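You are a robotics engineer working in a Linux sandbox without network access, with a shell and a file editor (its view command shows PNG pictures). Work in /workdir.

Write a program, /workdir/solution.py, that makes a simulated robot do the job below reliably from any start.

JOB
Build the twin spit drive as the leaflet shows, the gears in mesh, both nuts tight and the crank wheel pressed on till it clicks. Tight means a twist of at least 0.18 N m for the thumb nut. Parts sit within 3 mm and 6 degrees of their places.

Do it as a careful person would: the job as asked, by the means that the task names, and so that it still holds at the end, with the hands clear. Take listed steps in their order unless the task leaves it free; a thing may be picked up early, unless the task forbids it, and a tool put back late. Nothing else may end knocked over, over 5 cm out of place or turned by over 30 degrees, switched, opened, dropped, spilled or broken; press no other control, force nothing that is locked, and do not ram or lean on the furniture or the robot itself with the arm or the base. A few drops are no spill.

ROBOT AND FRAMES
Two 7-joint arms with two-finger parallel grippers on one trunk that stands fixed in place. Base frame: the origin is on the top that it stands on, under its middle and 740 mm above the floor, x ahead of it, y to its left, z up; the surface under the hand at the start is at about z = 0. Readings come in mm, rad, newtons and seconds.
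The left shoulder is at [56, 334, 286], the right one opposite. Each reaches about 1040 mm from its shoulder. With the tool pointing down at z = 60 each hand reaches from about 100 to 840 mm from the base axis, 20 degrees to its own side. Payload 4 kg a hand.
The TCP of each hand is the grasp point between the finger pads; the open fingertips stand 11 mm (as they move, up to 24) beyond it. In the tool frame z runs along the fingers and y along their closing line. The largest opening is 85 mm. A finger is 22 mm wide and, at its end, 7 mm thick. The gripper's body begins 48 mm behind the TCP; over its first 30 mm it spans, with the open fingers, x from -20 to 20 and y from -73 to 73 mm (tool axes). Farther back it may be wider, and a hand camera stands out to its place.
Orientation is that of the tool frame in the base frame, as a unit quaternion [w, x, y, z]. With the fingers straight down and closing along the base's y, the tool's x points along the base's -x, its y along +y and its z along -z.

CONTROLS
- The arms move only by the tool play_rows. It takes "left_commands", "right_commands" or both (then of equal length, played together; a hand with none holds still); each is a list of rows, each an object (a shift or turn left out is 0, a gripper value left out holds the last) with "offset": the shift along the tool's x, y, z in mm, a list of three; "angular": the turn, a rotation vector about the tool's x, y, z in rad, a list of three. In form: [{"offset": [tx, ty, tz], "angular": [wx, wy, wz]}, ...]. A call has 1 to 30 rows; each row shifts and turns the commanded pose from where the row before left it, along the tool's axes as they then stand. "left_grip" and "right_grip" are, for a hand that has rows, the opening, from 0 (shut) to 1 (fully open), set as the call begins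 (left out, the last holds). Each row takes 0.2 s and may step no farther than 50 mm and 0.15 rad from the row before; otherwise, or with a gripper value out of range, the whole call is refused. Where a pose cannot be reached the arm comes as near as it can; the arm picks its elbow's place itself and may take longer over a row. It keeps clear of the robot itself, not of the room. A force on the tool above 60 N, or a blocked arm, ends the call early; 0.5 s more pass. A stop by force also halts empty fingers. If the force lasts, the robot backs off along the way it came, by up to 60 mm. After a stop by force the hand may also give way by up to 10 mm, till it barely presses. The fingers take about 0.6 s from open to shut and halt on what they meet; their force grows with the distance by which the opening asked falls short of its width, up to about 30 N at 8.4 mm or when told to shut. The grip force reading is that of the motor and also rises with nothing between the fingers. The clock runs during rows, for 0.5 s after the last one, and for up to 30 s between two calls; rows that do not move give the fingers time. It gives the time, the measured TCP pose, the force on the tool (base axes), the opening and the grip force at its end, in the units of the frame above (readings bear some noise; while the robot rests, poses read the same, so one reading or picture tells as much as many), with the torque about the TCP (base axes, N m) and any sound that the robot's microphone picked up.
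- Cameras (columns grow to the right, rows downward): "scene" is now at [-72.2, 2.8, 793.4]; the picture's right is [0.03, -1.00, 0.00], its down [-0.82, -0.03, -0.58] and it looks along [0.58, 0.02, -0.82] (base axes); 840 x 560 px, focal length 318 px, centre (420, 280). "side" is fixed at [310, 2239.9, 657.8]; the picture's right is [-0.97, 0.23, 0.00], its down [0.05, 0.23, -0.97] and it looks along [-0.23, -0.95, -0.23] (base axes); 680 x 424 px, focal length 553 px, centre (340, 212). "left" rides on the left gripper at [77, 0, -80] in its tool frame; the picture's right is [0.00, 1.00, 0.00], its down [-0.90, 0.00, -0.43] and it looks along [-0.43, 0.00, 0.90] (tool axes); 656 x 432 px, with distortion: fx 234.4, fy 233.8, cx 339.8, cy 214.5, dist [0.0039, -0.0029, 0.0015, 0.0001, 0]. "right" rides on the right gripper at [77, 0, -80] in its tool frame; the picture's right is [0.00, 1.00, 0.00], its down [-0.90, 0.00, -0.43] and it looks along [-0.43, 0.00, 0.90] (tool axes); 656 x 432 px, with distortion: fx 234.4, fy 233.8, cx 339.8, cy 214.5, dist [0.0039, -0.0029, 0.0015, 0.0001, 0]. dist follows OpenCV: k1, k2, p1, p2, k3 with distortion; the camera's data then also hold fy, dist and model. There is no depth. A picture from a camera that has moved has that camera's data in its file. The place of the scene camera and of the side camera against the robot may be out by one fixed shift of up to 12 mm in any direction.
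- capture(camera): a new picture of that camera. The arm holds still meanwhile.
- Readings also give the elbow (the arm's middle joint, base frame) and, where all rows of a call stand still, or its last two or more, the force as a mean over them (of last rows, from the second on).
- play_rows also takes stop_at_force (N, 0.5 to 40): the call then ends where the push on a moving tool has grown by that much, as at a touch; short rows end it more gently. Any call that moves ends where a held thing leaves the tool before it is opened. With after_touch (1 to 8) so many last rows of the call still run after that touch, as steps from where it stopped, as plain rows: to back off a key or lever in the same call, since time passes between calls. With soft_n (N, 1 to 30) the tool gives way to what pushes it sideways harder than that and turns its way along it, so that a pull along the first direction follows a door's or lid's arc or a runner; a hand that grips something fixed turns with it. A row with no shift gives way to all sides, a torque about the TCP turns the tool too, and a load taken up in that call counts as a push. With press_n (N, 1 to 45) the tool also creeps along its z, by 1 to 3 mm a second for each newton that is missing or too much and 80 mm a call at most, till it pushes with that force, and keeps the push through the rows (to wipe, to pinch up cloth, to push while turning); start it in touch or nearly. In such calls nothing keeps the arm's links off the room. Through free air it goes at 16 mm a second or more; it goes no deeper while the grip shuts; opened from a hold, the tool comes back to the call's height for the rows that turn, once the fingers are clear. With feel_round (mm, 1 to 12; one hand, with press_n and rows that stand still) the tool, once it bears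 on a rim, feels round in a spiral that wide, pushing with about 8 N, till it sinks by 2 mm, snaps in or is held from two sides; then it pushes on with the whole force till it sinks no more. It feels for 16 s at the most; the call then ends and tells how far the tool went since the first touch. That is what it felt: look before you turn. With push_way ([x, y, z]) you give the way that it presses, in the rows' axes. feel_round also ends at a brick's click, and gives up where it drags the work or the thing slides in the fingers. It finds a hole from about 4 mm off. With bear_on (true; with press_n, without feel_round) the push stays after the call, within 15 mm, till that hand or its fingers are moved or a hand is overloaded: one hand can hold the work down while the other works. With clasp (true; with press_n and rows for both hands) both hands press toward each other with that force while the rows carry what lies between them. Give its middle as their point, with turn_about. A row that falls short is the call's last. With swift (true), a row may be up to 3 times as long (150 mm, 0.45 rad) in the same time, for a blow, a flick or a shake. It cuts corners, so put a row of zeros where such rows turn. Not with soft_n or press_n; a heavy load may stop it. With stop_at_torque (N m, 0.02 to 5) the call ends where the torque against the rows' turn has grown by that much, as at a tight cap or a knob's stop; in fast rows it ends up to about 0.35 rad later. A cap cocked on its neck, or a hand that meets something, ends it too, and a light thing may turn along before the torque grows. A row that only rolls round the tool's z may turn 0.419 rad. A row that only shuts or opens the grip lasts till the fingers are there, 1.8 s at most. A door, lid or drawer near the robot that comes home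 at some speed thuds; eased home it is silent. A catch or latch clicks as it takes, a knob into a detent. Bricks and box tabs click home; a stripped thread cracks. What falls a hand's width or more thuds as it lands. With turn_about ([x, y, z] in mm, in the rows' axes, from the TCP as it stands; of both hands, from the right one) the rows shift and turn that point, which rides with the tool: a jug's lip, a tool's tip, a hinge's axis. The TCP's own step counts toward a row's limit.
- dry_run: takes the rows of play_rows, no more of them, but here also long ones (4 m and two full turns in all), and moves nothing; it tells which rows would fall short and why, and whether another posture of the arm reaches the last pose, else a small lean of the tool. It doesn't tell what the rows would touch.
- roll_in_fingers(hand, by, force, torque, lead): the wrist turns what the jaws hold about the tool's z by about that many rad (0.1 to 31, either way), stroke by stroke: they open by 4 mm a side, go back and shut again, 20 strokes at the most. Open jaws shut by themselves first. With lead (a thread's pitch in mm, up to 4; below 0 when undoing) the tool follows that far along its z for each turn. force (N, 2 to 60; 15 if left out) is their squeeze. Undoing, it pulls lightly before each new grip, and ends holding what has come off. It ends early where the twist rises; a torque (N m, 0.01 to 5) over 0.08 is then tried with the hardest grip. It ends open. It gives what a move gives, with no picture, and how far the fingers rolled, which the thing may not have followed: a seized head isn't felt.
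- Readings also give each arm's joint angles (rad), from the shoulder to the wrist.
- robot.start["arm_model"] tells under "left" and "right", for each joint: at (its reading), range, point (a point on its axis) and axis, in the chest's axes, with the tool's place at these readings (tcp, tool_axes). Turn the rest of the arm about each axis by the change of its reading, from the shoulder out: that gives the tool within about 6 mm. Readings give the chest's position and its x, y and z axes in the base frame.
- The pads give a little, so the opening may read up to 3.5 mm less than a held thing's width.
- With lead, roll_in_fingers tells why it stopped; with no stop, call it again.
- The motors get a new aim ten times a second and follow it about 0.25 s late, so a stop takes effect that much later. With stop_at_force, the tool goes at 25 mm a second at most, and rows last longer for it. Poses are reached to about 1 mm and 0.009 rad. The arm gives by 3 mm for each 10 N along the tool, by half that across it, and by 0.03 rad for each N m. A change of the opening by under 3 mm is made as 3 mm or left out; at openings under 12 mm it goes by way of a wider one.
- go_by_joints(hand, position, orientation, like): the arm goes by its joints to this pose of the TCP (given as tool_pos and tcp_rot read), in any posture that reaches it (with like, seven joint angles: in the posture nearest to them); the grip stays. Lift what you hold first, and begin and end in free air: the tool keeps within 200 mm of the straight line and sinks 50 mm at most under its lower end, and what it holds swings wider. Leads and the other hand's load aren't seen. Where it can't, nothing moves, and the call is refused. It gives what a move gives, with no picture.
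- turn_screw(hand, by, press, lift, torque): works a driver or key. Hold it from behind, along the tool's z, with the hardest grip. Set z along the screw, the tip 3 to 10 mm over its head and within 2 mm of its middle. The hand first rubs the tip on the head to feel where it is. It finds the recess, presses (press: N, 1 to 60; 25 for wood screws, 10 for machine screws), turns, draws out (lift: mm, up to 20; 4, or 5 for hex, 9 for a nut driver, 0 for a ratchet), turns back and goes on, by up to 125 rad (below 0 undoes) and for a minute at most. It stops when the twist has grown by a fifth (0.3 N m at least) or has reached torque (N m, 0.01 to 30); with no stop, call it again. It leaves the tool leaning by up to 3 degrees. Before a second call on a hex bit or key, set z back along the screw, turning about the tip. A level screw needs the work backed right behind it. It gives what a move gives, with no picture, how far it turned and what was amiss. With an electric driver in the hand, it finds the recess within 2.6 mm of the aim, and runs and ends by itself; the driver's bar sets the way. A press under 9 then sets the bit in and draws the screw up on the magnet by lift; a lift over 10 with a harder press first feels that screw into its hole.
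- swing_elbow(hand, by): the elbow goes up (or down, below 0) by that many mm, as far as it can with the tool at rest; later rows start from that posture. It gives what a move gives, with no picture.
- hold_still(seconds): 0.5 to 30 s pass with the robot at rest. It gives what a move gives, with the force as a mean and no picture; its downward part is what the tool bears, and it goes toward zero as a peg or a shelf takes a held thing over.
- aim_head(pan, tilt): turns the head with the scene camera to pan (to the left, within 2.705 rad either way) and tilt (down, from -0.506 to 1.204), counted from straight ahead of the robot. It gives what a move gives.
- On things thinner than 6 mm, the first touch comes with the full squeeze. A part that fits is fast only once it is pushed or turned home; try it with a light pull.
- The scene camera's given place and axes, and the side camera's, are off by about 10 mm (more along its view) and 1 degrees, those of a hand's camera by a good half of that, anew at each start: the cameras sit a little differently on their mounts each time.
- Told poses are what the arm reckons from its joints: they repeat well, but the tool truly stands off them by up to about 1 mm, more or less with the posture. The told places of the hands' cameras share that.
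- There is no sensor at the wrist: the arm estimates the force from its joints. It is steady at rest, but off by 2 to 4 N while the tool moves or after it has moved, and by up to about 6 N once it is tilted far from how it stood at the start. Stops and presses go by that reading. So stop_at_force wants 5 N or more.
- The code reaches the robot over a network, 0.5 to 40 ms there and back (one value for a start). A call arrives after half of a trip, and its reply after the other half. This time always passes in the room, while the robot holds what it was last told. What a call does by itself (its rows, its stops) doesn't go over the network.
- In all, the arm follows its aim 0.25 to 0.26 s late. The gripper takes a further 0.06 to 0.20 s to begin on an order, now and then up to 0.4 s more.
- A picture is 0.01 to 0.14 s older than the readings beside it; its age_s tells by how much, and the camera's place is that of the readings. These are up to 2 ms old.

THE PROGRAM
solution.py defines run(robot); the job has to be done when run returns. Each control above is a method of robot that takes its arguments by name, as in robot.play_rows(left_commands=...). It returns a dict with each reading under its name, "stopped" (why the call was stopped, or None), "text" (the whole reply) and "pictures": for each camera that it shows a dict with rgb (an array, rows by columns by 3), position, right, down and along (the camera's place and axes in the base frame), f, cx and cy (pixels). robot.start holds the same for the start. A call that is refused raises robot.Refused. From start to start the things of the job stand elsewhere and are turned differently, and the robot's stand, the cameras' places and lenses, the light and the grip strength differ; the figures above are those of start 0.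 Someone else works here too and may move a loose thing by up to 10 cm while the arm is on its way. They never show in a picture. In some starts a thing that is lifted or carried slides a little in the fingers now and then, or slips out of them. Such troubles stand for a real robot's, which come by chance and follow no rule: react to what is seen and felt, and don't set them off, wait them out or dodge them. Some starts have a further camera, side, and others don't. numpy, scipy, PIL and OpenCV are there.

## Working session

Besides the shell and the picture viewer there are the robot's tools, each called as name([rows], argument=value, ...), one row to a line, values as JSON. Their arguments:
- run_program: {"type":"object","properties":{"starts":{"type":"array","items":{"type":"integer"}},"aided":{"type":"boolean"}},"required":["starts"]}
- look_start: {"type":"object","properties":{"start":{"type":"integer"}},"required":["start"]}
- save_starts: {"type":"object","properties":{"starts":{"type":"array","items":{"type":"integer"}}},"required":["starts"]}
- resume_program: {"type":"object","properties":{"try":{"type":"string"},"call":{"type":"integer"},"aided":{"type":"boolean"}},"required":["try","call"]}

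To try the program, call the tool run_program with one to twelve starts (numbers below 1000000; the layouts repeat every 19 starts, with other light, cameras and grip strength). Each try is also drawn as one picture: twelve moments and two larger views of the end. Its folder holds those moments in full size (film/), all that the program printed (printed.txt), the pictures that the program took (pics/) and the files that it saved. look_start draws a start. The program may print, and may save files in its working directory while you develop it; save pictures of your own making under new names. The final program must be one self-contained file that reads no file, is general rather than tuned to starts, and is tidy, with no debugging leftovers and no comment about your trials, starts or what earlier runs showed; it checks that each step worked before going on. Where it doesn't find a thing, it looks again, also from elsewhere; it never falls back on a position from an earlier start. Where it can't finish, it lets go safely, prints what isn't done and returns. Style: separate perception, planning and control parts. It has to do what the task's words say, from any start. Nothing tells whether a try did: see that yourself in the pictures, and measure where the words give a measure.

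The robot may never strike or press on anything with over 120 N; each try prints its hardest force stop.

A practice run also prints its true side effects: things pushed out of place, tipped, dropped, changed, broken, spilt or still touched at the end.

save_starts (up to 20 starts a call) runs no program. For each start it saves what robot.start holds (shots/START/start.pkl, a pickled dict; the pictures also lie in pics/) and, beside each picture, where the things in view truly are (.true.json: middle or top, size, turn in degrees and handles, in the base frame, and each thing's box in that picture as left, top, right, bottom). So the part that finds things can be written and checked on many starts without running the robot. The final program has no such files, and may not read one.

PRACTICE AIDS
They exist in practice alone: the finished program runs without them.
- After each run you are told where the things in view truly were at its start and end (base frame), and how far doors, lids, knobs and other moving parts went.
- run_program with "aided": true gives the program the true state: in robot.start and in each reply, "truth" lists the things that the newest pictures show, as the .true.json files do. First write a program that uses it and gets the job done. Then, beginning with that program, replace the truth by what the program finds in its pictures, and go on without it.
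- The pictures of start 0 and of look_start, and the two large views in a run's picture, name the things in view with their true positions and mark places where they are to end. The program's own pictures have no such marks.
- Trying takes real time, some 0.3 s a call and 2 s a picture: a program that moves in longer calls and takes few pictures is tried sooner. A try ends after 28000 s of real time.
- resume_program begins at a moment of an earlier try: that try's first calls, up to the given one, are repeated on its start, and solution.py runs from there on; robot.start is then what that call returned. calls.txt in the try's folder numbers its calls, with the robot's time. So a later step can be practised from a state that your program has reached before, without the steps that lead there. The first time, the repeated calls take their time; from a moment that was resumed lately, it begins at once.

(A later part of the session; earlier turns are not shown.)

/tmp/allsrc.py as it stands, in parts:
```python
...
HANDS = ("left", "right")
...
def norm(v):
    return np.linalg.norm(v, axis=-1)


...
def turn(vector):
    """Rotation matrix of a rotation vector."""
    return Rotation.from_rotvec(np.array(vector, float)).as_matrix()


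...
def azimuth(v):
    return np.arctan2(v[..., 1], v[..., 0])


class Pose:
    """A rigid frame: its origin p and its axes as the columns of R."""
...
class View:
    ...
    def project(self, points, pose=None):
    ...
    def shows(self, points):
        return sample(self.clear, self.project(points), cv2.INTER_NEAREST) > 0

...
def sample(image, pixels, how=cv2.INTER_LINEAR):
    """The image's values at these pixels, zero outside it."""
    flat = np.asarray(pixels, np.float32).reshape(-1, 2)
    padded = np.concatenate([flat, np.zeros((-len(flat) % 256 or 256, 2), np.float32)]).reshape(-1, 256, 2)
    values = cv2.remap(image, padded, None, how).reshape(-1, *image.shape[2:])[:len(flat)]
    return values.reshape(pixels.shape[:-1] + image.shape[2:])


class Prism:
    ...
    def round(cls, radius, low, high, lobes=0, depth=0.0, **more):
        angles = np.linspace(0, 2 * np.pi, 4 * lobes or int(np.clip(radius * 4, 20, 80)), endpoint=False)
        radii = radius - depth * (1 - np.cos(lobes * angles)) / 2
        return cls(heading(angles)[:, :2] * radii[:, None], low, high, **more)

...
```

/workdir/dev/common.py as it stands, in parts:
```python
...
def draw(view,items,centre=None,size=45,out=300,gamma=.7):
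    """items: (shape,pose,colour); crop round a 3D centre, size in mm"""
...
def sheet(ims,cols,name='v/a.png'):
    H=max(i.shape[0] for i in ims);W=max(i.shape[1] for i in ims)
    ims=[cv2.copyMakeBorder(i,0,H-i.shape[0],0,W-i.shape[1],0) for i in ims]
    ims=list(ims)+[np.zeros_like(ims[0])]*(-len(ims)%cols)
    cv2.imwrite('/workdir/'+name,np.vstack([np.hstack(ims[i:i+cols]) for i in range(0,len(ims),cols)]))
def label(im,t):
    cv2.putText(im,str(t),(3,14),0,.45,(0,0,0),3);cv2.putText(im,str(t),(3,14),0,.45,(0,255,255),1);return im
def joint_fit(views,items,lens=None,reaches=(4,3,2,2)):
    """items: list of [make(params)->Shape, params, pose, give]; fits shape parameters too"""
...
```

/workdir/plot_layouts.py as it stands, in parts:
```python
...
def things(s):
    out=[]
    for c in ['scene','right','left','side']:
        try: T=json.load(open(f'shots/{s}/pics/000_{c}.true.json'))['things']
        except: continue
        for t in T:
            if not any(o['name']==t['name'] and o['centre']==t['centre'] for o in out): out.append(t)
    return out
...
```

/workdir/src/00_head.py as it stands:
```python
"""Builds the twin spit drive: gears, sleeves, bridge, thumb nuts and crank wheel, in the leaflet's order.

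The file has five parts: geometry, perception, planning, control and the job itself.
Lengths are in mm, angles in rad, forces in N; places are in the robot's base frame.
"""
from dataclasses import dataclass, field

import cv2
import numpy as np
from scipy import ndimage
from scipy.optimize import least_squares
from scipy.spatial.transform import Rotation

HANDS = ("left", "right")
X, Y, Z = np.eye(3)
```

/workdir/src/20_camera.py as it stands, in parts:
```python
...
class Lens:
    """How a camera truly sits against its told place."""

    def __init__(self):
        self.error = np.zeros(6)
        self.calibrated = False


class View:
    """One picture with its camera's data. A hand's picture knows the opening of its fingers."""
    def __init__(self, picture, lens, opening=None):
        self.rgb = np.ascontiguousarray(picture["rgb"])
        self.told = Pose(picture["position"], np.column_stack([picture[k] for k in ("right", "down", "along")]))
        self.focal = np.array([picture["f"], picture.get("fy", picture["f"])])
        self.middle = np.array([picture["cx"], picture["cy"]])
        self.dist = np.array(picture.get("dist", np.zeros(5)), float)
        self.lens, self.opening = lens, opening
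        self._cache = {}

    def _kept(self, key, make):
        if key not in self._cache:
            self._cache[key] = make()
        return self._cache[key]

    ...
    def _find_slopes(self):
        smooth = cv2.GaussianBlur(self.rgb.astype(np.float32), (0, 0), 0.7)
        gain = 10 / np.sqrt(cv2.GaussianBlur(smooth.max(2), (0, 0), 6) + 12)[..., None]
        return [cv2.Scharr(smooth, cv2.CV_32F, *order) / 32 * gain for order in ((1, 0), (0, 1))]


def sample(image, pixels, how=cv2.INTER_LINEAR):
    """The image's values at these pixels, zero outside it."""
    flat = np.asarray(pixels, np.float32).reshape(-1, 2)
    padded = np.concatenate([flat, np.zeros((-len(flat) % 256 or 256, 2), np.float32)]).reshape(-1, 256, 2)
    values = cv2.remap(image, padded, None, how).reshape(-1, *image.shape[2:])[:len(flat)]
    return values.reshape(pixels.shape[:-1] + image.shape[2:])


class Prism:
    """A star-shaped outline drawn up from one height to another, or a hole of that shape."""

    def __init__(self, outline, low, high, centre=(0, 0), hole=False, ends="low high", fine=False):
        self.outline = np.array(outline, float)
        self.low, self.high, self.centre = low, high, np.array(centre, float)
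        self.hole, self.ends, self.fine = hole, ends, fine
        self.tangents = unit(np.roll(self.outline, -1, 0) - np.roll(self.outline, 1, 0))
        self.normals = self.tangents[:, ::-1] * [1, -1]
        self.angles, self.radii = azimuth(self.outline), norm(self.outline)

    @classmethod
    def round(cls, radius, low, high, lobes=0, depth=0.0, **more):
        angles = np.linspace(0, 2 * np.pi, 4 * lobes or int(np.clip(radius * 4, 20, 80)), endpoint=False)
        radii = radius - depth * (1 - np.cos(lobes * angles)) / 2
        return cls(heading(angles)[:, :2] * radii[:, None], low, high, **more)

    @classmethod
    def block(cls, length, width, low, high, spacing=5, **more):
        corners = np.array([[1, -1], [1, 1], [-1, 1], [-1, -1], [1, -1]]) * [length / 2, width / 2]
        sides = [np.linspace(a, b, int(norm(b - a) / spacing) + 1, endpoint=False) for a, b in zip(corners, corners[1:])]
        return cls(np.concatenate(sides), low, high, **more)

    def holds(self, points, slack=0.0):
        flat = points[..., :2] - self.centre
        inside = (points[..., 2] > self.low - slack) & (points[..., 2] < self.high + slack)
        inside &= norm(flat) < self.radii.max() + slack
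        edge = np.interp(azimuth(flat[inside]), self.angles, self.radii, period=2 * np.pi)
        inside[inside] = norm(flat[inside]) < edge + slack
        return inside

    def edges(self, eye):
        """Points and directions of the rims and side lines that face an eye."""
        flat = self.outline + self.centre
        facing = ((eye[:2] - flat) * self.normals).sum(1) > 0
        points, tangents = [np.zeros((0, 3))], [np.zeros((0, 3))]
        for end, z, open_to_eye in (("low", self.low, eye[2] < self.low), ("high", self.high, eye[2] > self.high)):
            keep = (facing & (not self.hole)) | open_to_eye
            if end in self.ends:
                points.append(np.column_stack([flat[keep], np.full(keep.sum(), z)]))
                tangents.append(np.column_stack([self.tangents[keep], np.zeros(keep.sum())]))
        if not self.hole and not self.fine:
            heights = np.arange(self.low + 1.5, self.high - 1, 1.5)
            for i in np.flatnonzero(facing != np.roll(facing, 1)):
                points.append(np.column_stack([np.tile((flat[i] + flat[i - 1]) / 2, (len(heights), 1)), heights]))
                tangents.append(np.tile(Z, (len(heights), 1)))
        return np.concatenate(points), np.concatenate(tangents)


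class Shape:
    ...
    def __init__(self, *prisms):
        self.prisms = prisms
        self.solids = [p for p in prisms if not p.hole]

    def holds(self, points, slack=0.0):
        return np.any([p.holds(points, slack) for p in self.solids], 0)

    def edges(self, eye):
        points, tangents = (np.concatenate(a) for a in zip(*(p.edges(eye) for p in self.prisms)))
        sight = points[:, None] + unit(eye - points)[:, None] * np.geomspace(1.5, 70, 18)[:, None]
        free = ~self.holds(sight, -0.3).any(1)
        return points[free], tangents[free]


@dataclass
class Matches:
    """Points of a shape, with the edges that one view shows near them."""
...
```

```bash
cd /workdir
cat > dev/c1.py <<'E'
from common import *
ims=[]
for s in range(38):
    st=pickle.load(open(f'shots/{s}/start.pkl','rb'))
    if 'side' not in st['pictures']: print('no side',s)
    for c in HANDS[s%2:s%2+1]:
        ims.append(label(cv2.resize(st['pictures'][c]['rgb'][:300,:,::-1],None,fx=.5,fy=.5,interpolation=cv2.INTER_AREA),s))
sheet(ims,6)
E
python3 dev/c1.py
```

```text
(no output)
```

View /workdir/v/a.png

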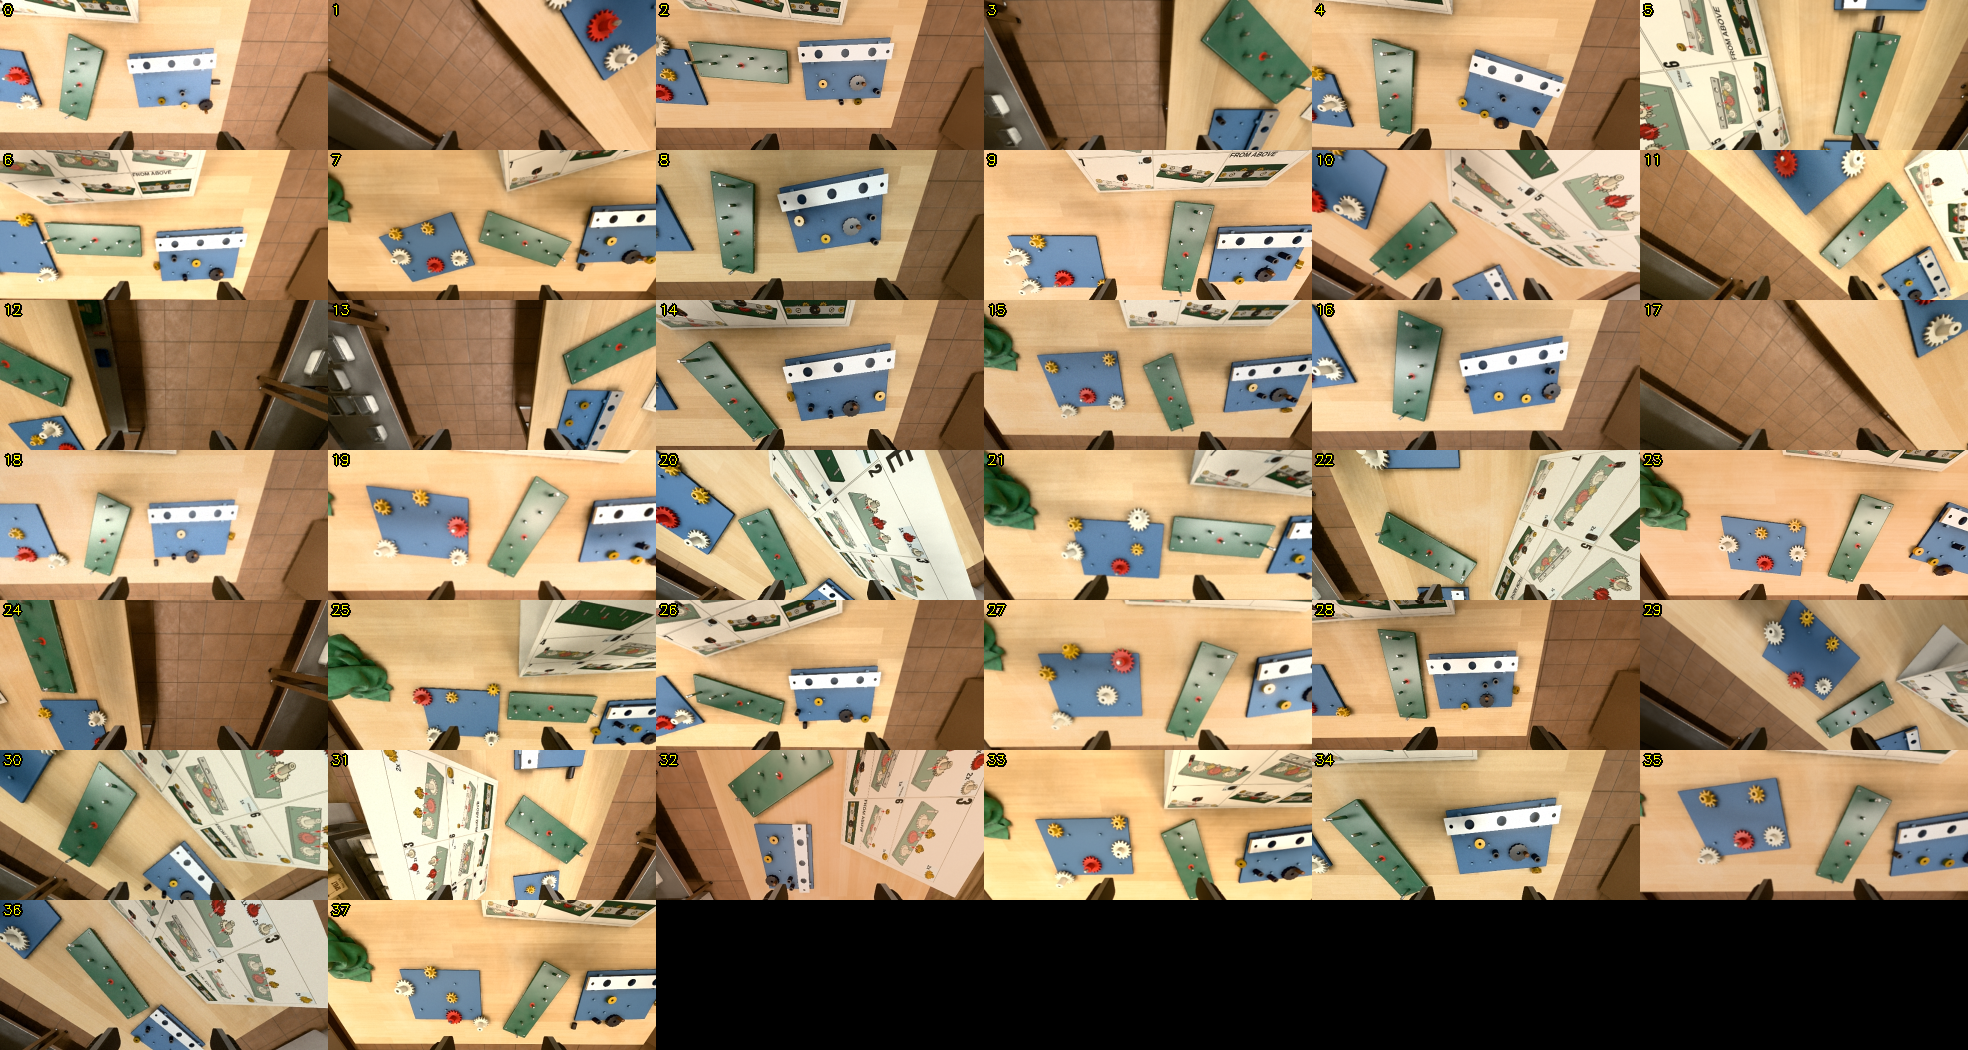

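```bash
cd /workdir; python3 - <<'E'
import re
s=open('src/20_camera.py').read()
# shapes go to their own file
i=s.index('class Prism:');j=s.index('@dataclass\nclass Matches')
open('src/21_fit.py','w').write(s[i:])
open('src/20_camera.py','w').write(s[:i])
s=open('src/21_fit.py').read()
s=s.replace('''    def __init__(self, outline, low, high, centre=(0, 0), hole=False, ends="low high", fine=False):
        self.outline = np.array(outline, float)
        self.low, self.high, self.centre = low, high, np.array(centre, float)
        self.hole, self.ends, self.fine = hole, ends, fine
''','''    def __init__(self, outline, low, high, centre=(0, 0), hole=False, ends="low high", fine=False, square=False):
        """ends: which rims show as edges. fine: its side lines don't. square: the outline is a rectangle."""
        self.outline = np.array(outline, float)
        self.low, self.high, self.centre = low, high, np.array(centre, float)
        self.hole, self.ends, self.fine, self.square = hole, ends, fine, square
''')
s=s.replace("return cls(np.concatenate(sides), low, high, **more)","return cls(np.concatenate(sides), low, high, square=True, **more)")
a=s.index('    def holds(self, points, slack=0.0):\n        flat');b=s.index('    def edges(self, eye):\n        """Points')
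s=s[:a]+'''    def distance(self, points):
        """Signed distance from the box or the cylinder round the prism."""
        flat = points[..., :2] - self.centre
        wide = np.abs(flat) - self.outline.max(0) if self.square else norm(flat)[..., None] - self.radii.max()
        beyond = np.concatenate([wide, np.abs(points[..., 2:] - (self.low + self.high) / 2) - (self.high - self.low) / 2], -1)
        return norm(np.maximum(beyond, 0)) + np.minimum(beyond.max(-1), 0)

    def holds(self, points, slack=0.0):
        inside = self.distance(points) < slack
        if not self.square:
            flat = points[inside][:, :2] - self.centre
            inside[inside] = norm(flat) < np.interp(azimuth(flat), self.angles, self.radii, period=2 * np.pi) + slack
        return inside

    def corners(self):
        flat = self.outline + self.centre
        return np.concatenate([np.column_stack([flat, np.full(len(flat), z)]) for z in (self.low, self.high)])

'''+s[b:]
s=s.replace('''        self.solids = [p for p in prisms if not p.hole]

''','''        self.solids = [p for p in prisms if not p.hole]
        self.corners = np.concatenate([p.corners() for p in self.solids])

    def distance(self, points):
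        return np.min([p.distance(points) for p in self.solids], 0)

''')
open('src/21_fit.py','w').write(s)
s=open('src/20_camera.py').read()
s=s.replace('''    """How a camera truly sits against its told place."""

    def __init__(self):
        self.error = np.zeros(6)
        self.calibrated = False
''','''    """How a camera truly sits against its told place, and how it renders the table's wood."""

    def __init__(self):
        self.error = np.zeros(6)
        self.calibrated = False
        self.woods = []

    def learn_wood(self, rgb):
        r, g, b = np.moveaxis(rgb[::4, ::4].astype(float) + 1, 2, 0)
        warm = (r > 140) & (r < 252) & (g / r > 0.72) & (g / r < 0.97) & (b / r > 0.45) & (b / r < 0.79)
        self.woods.append(rgb[::4, ::4][warm])

    @property
    def wood(self):
        return np.median(np.concatenate(self.woods + [[[225, 195, 145]]]), 0).astype(np.float32)
''')
s=s.replace('''        self._cache = {}

''','''        self._cache = {}
        if len(lens.woods) < 5:
            lens.learn_wood(self.rgb)

''')
s=s.replace('''        return [cv2.Scharr(smooth, cv2.CV_32F, *order) / 32 * gain for order in ((1, 0), (0, 1))]

''','''        return [cv2.Scharr(smooth, cv2.CV_32F, *order) / 32 * gain for order in ((1, 0), (0, 1))]

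    @property
    def colours(self):
        """For each named colour, how well each pixel suits it, from 0 to 1."""
        return self._kept("colours", lambda: name_colours(self.rgb, self.lens.wood))

    def tinted(self, colour):
        """The same view with nothing in it but the patches of one colour."""
        twin = copy.copy(self)
        twin.rgb = cv2.GaussianBlur(np.dstack([self.colours[colour] * 120] * 3), (0, 0), 1.0)
        twin._cache = {}
        return twin


def ramp(value, zero, one):
    return np.clip((value - zero) / (one - zero), 0, 1)


def name_colours(rgb, wood):
    """Colours are judged against the table's wood, which takes out the light and the camera's cast."""
    logs = np.log((cv2.GaussianBlur(rgb.astype(np.float32), (0, 0), 0.8) + 6) / (wood + 6))
    red, blue = logs[..., 0] - logs[..., 1], logs[..., 2] - logs[..., 1]
    light = np.exp(logs.max(2))
    lit = ramp(light, 0.1, 0.2)
    grey = ramp(blue - red, 0.1, 0.2) * ramp(blue - red, 0.85, 0.65) * ramp(red, 0.25, 0.15)
    colours = {
        "blue": ramp(blue, 0.3, 0.42) * ramp(red, -0.2, -0.32) * ramp(light, 0.25, 0.45),
        "green": ramp(red, -0.18, -0.28) * ramp(blue + 0.35 * red, 0.16, 0.06) * ramp(blue, -0.5, -0.3) * lit,
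        "red": ramp(red, 0.3, 0.45) * ramp(blue, -0.3, -0.1) * lit,
        "yellow": ramp(blue + ramp(light, 0.7, 0.25) * 0.45, -0.25, -0.5) * ramp(red, 0.42, 0.3) * lit,
        "brown": ramp(red, 0.2, 0.32) * ramp(blue, -0.05, -0.2) * lit,
        "white": grey * ramp(light, 0.5, 0.75) * ramp(red, -0.3, -0.2),
        "black": np.maximum(ramp(light, 0.4, 0.22), grey * ramp(light, 1.0, 0.8) * ramp(red, -0.3, -0.2)),
        "wood": ramp(np.abs(red), 0.18, 0.1) * ramp(blue - red, 0.18, 0.1) * ramp(blue, -0.5, -0.3) * ramp(light, 0.3, 0.5)}
    return {name: suits.astype(np.float16) for name, suits in colours.items()}

''')
s=s.replace("return {name: suits.astype(np.float16) for name, suits in colours.items()}","return colours")
open('src/20_camera.py','w').write(s)
s=open('src/00_head.py').read()
s=s.replace('from dataclasses','import copy\nfrom dataclasses')
open('src/00_head.py','w').write(s)
E
cat > dev/c2.py <<'E'
from common import *
PAL={'blue':(255,80,0),'green':(0,160,0),'red':(0,0,255),'yellow':(0,255,255),'brown':(0,80,160),'white':(255,255,255),'black':(160,0,160),'wood':(110,140,160)}
def pal(v):
    C=v.colours;return np.clip(sum(C[k][...,None]*np.array(c) for k,c in PAL.items()),0,255).astype('u1')
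if __name__=='__main__':
  ims=[]
  for s,c in((6,'left'),(8,'left'),(18,'left'),(23,'right'),(32,'left'),(33,'right'),(31,'right'),(29,'right'),(20,'left')):
    st=pickle.load(open(f'shots/{s}/start.pkl','rb'));v=View(st['pictures'][c],Lens(),85)
    ims.append(label(pal(v)[:290],f'{s} {v.lens.wood}'))
  S3=pickle.load(open('runs/003_start16/shots.pkl','rb'))
  for i in(2,9,17,18,22,24):
    v=View(S3[i][2]['pictures'][S3[i][1]],Lens(),85);ims.append(pal(v)[:290])
  sheet(ims,3)
E
python3 dev/c2.py
```

```text
(no output)
```

View /workdir/v/a.png

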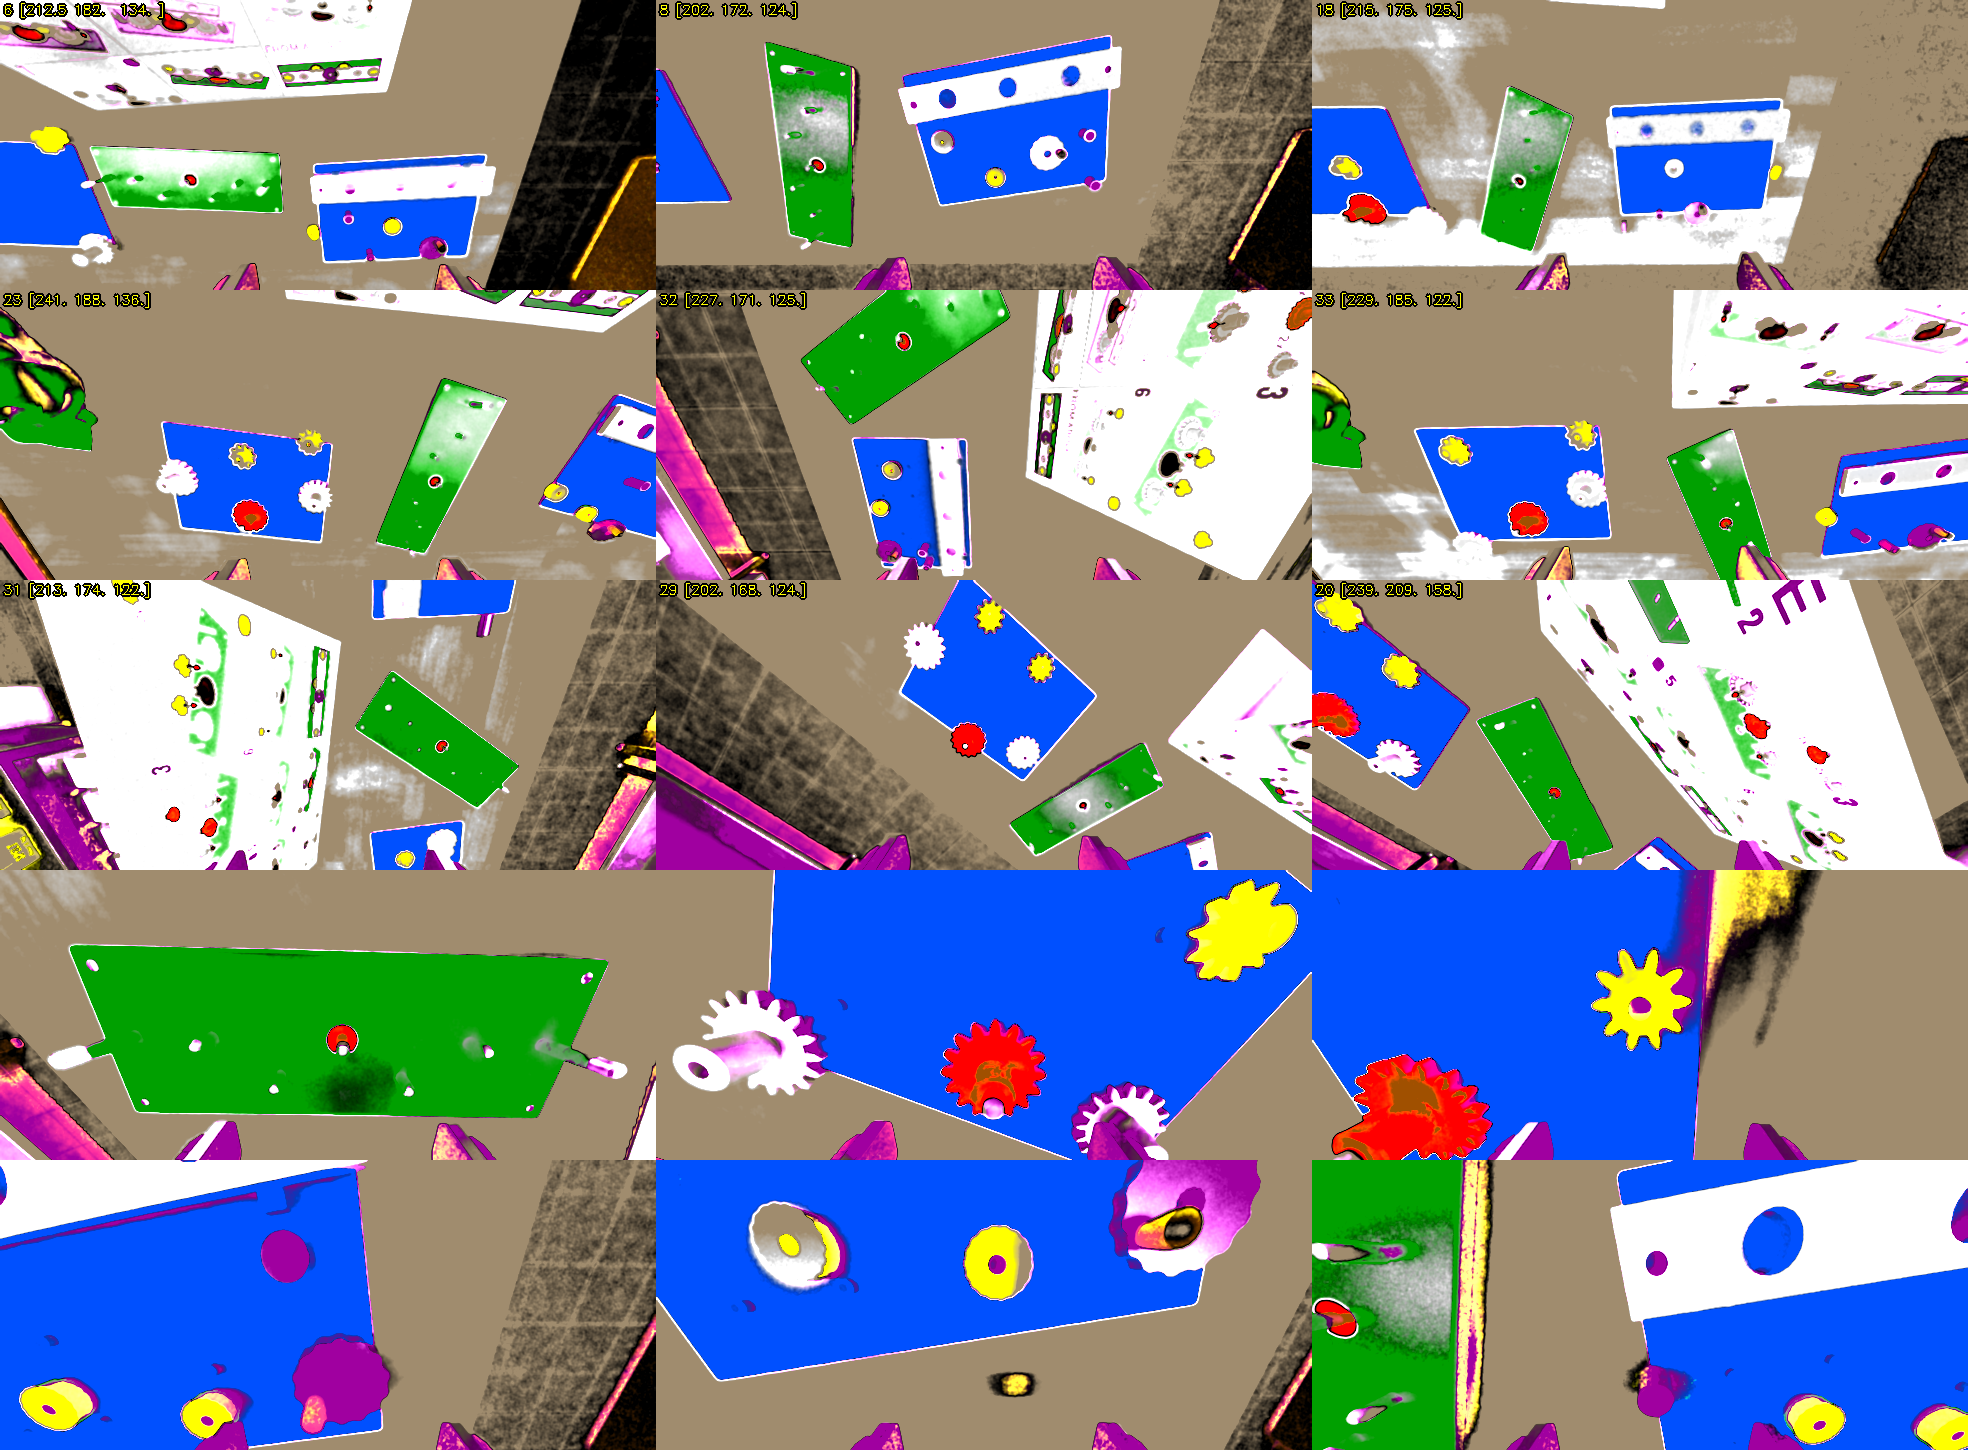

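```bash
cd /workdir; cat > dev/c3.py <<'E'
from common import *
from plot_layouts import things
for s,c in((6,'left'),(8,'left'),(18,'left'),(23,'right'),(32,'left'),(33,'right'),(31,'right'),(20,'left'),(9,'right'),(37,'right')):
    st=pickle.load(open(f'shots/{s}/start.pkl','rb'));v=View(st['pictures'][c],Lens(),85)
    T={t['name']:t for t in things(s)};P=lambda t:Pose([*t['centre'][:2],0],turn(Z*np.radians(t['yaw'])))
    pl=P(T['spit drive plate']);lf=P(T['spit drive leaflet'])
    g=np.stack(np.meshgrid(np.arange(-200,200,3),np.arange(-130,130,3),[0]),-1).reshape(-1,3);g=pl(g[np.abs(g[:,1])>75]);g=g[v.shows(g)]
    px=sample(v.rgb,v.project(g)).astype(float);px=px[(px[:,0]>px[:,2]*1.2)]
    out=''
    for lo in range(120,255,20):
        m=(px[:,1]>=lo)&(px[:,1]<lo+20)
        if m.sum()>20: out+=f' {np.median(px[m],0).astype(int)}{np.median(px[m,2]/px[m,1]):.2f}/{np.percentile(px[m,2]/px[m,1],90):.2f}'
    h=np.random.rand(500);g=lf(np.c_[np.random.uniform(-200,200,500),-96+h*134,h*265]);g=g[v.shows(g)]
    pp=sample(v.rgb,v.project(g)).astype(float) if len(g)>20 else np.ones((1,3))
    print(s,out,'| paper',np.median(pp,0),round(np.median(pp[:,2]/pp[:,1]),2))
E
python3 dev/c3.py
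```

```text
6  [165 129  99]0.78/0.82 [178 149 111]0.77/0.82 [216 173 120]0.69/0.82 [238 191 134]0.69/0.82 [254 212 150]0.70/0.84 [255 226 162]0.71/0.85 | paper [220. 198. 165.] 0.85
8  [152 126  83]0.66/0.70 [179 154 111]0.72/0.73 [202 172 124]0.72/0.74 [218 189 139]0.74/0.75 [227 200 152]0.76/0.77 | paper [166. 144. 103.] 0.72
18  [179 146 110]0.74/0.81 [214 174 124]0.72/0.78 [236 194 143]0.74/0.77 [251 214 169]0.79/0.81 [255 226 183]0.81/0.83 | paper [95. 98. 71.] 0.72
23  [230 174 118]0.68/0.69 [249 194 143]0.74/0.76 [253 203 155]0.77/0.78 | paper [200. 202. 175.] 0.87
32  [170 131  94]0.72/0.85 [214 157 105]0.67/0.79 [230 171 124]0.72/0.75 [232 194 163]0.84/0.84 | paper [232. 196. 165.] 0.84
33  [179 123  74]0.60/0.61 [197 151  93]0.61/0.69 [221 169 106]0.62/0.77 [247 192 124]0.65/0.66 [255 212 139]0.66/0.67 [255 231 158]0.69/0.81 [255 241 199]0.83/0.83 | paper [214. 187. 150.] 0.81
31  [173 125  85]0.67/0.70 [182 147 104]0.70/0.80 [210 171 120]0.70/0.75 [239 193 135]0.70/0.71 [254 215 152]0.71/0.73 [255 227 167]0.74/0.76 | paper [251. 244. 215.] 0.88
20  [151 128  90]0.70/0.82 [174 152 109]0.71/0.80 [196 168 124]0.73/0.89 [228 196 143]0.73/0.77 [242 210 157]0.75/0.77 [248 223 176]0.79/0.81 | paper [230.5 230.  210.5] 0.92
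9  [166 130  93]0.70/0.78 [199 155 107]0.69/0.71 [214 168 117]0.70/0.72 [245 195 140]0.72/0.73 [254 208 157]0.76/0.78 [252 229 203]0.88/0.89 | paper [214. 180. 142.] 0.87
37  [174 132  78]0.59/0.61 [193 150  95]0.62/0.64 [219 172 112]0.65/0.67 [246 193 128]0.66/0.69 [255 207 142]0.68/0.70 [255 221 157]0.71/0.81 | paper [149. 144. 111.] 0.79
```

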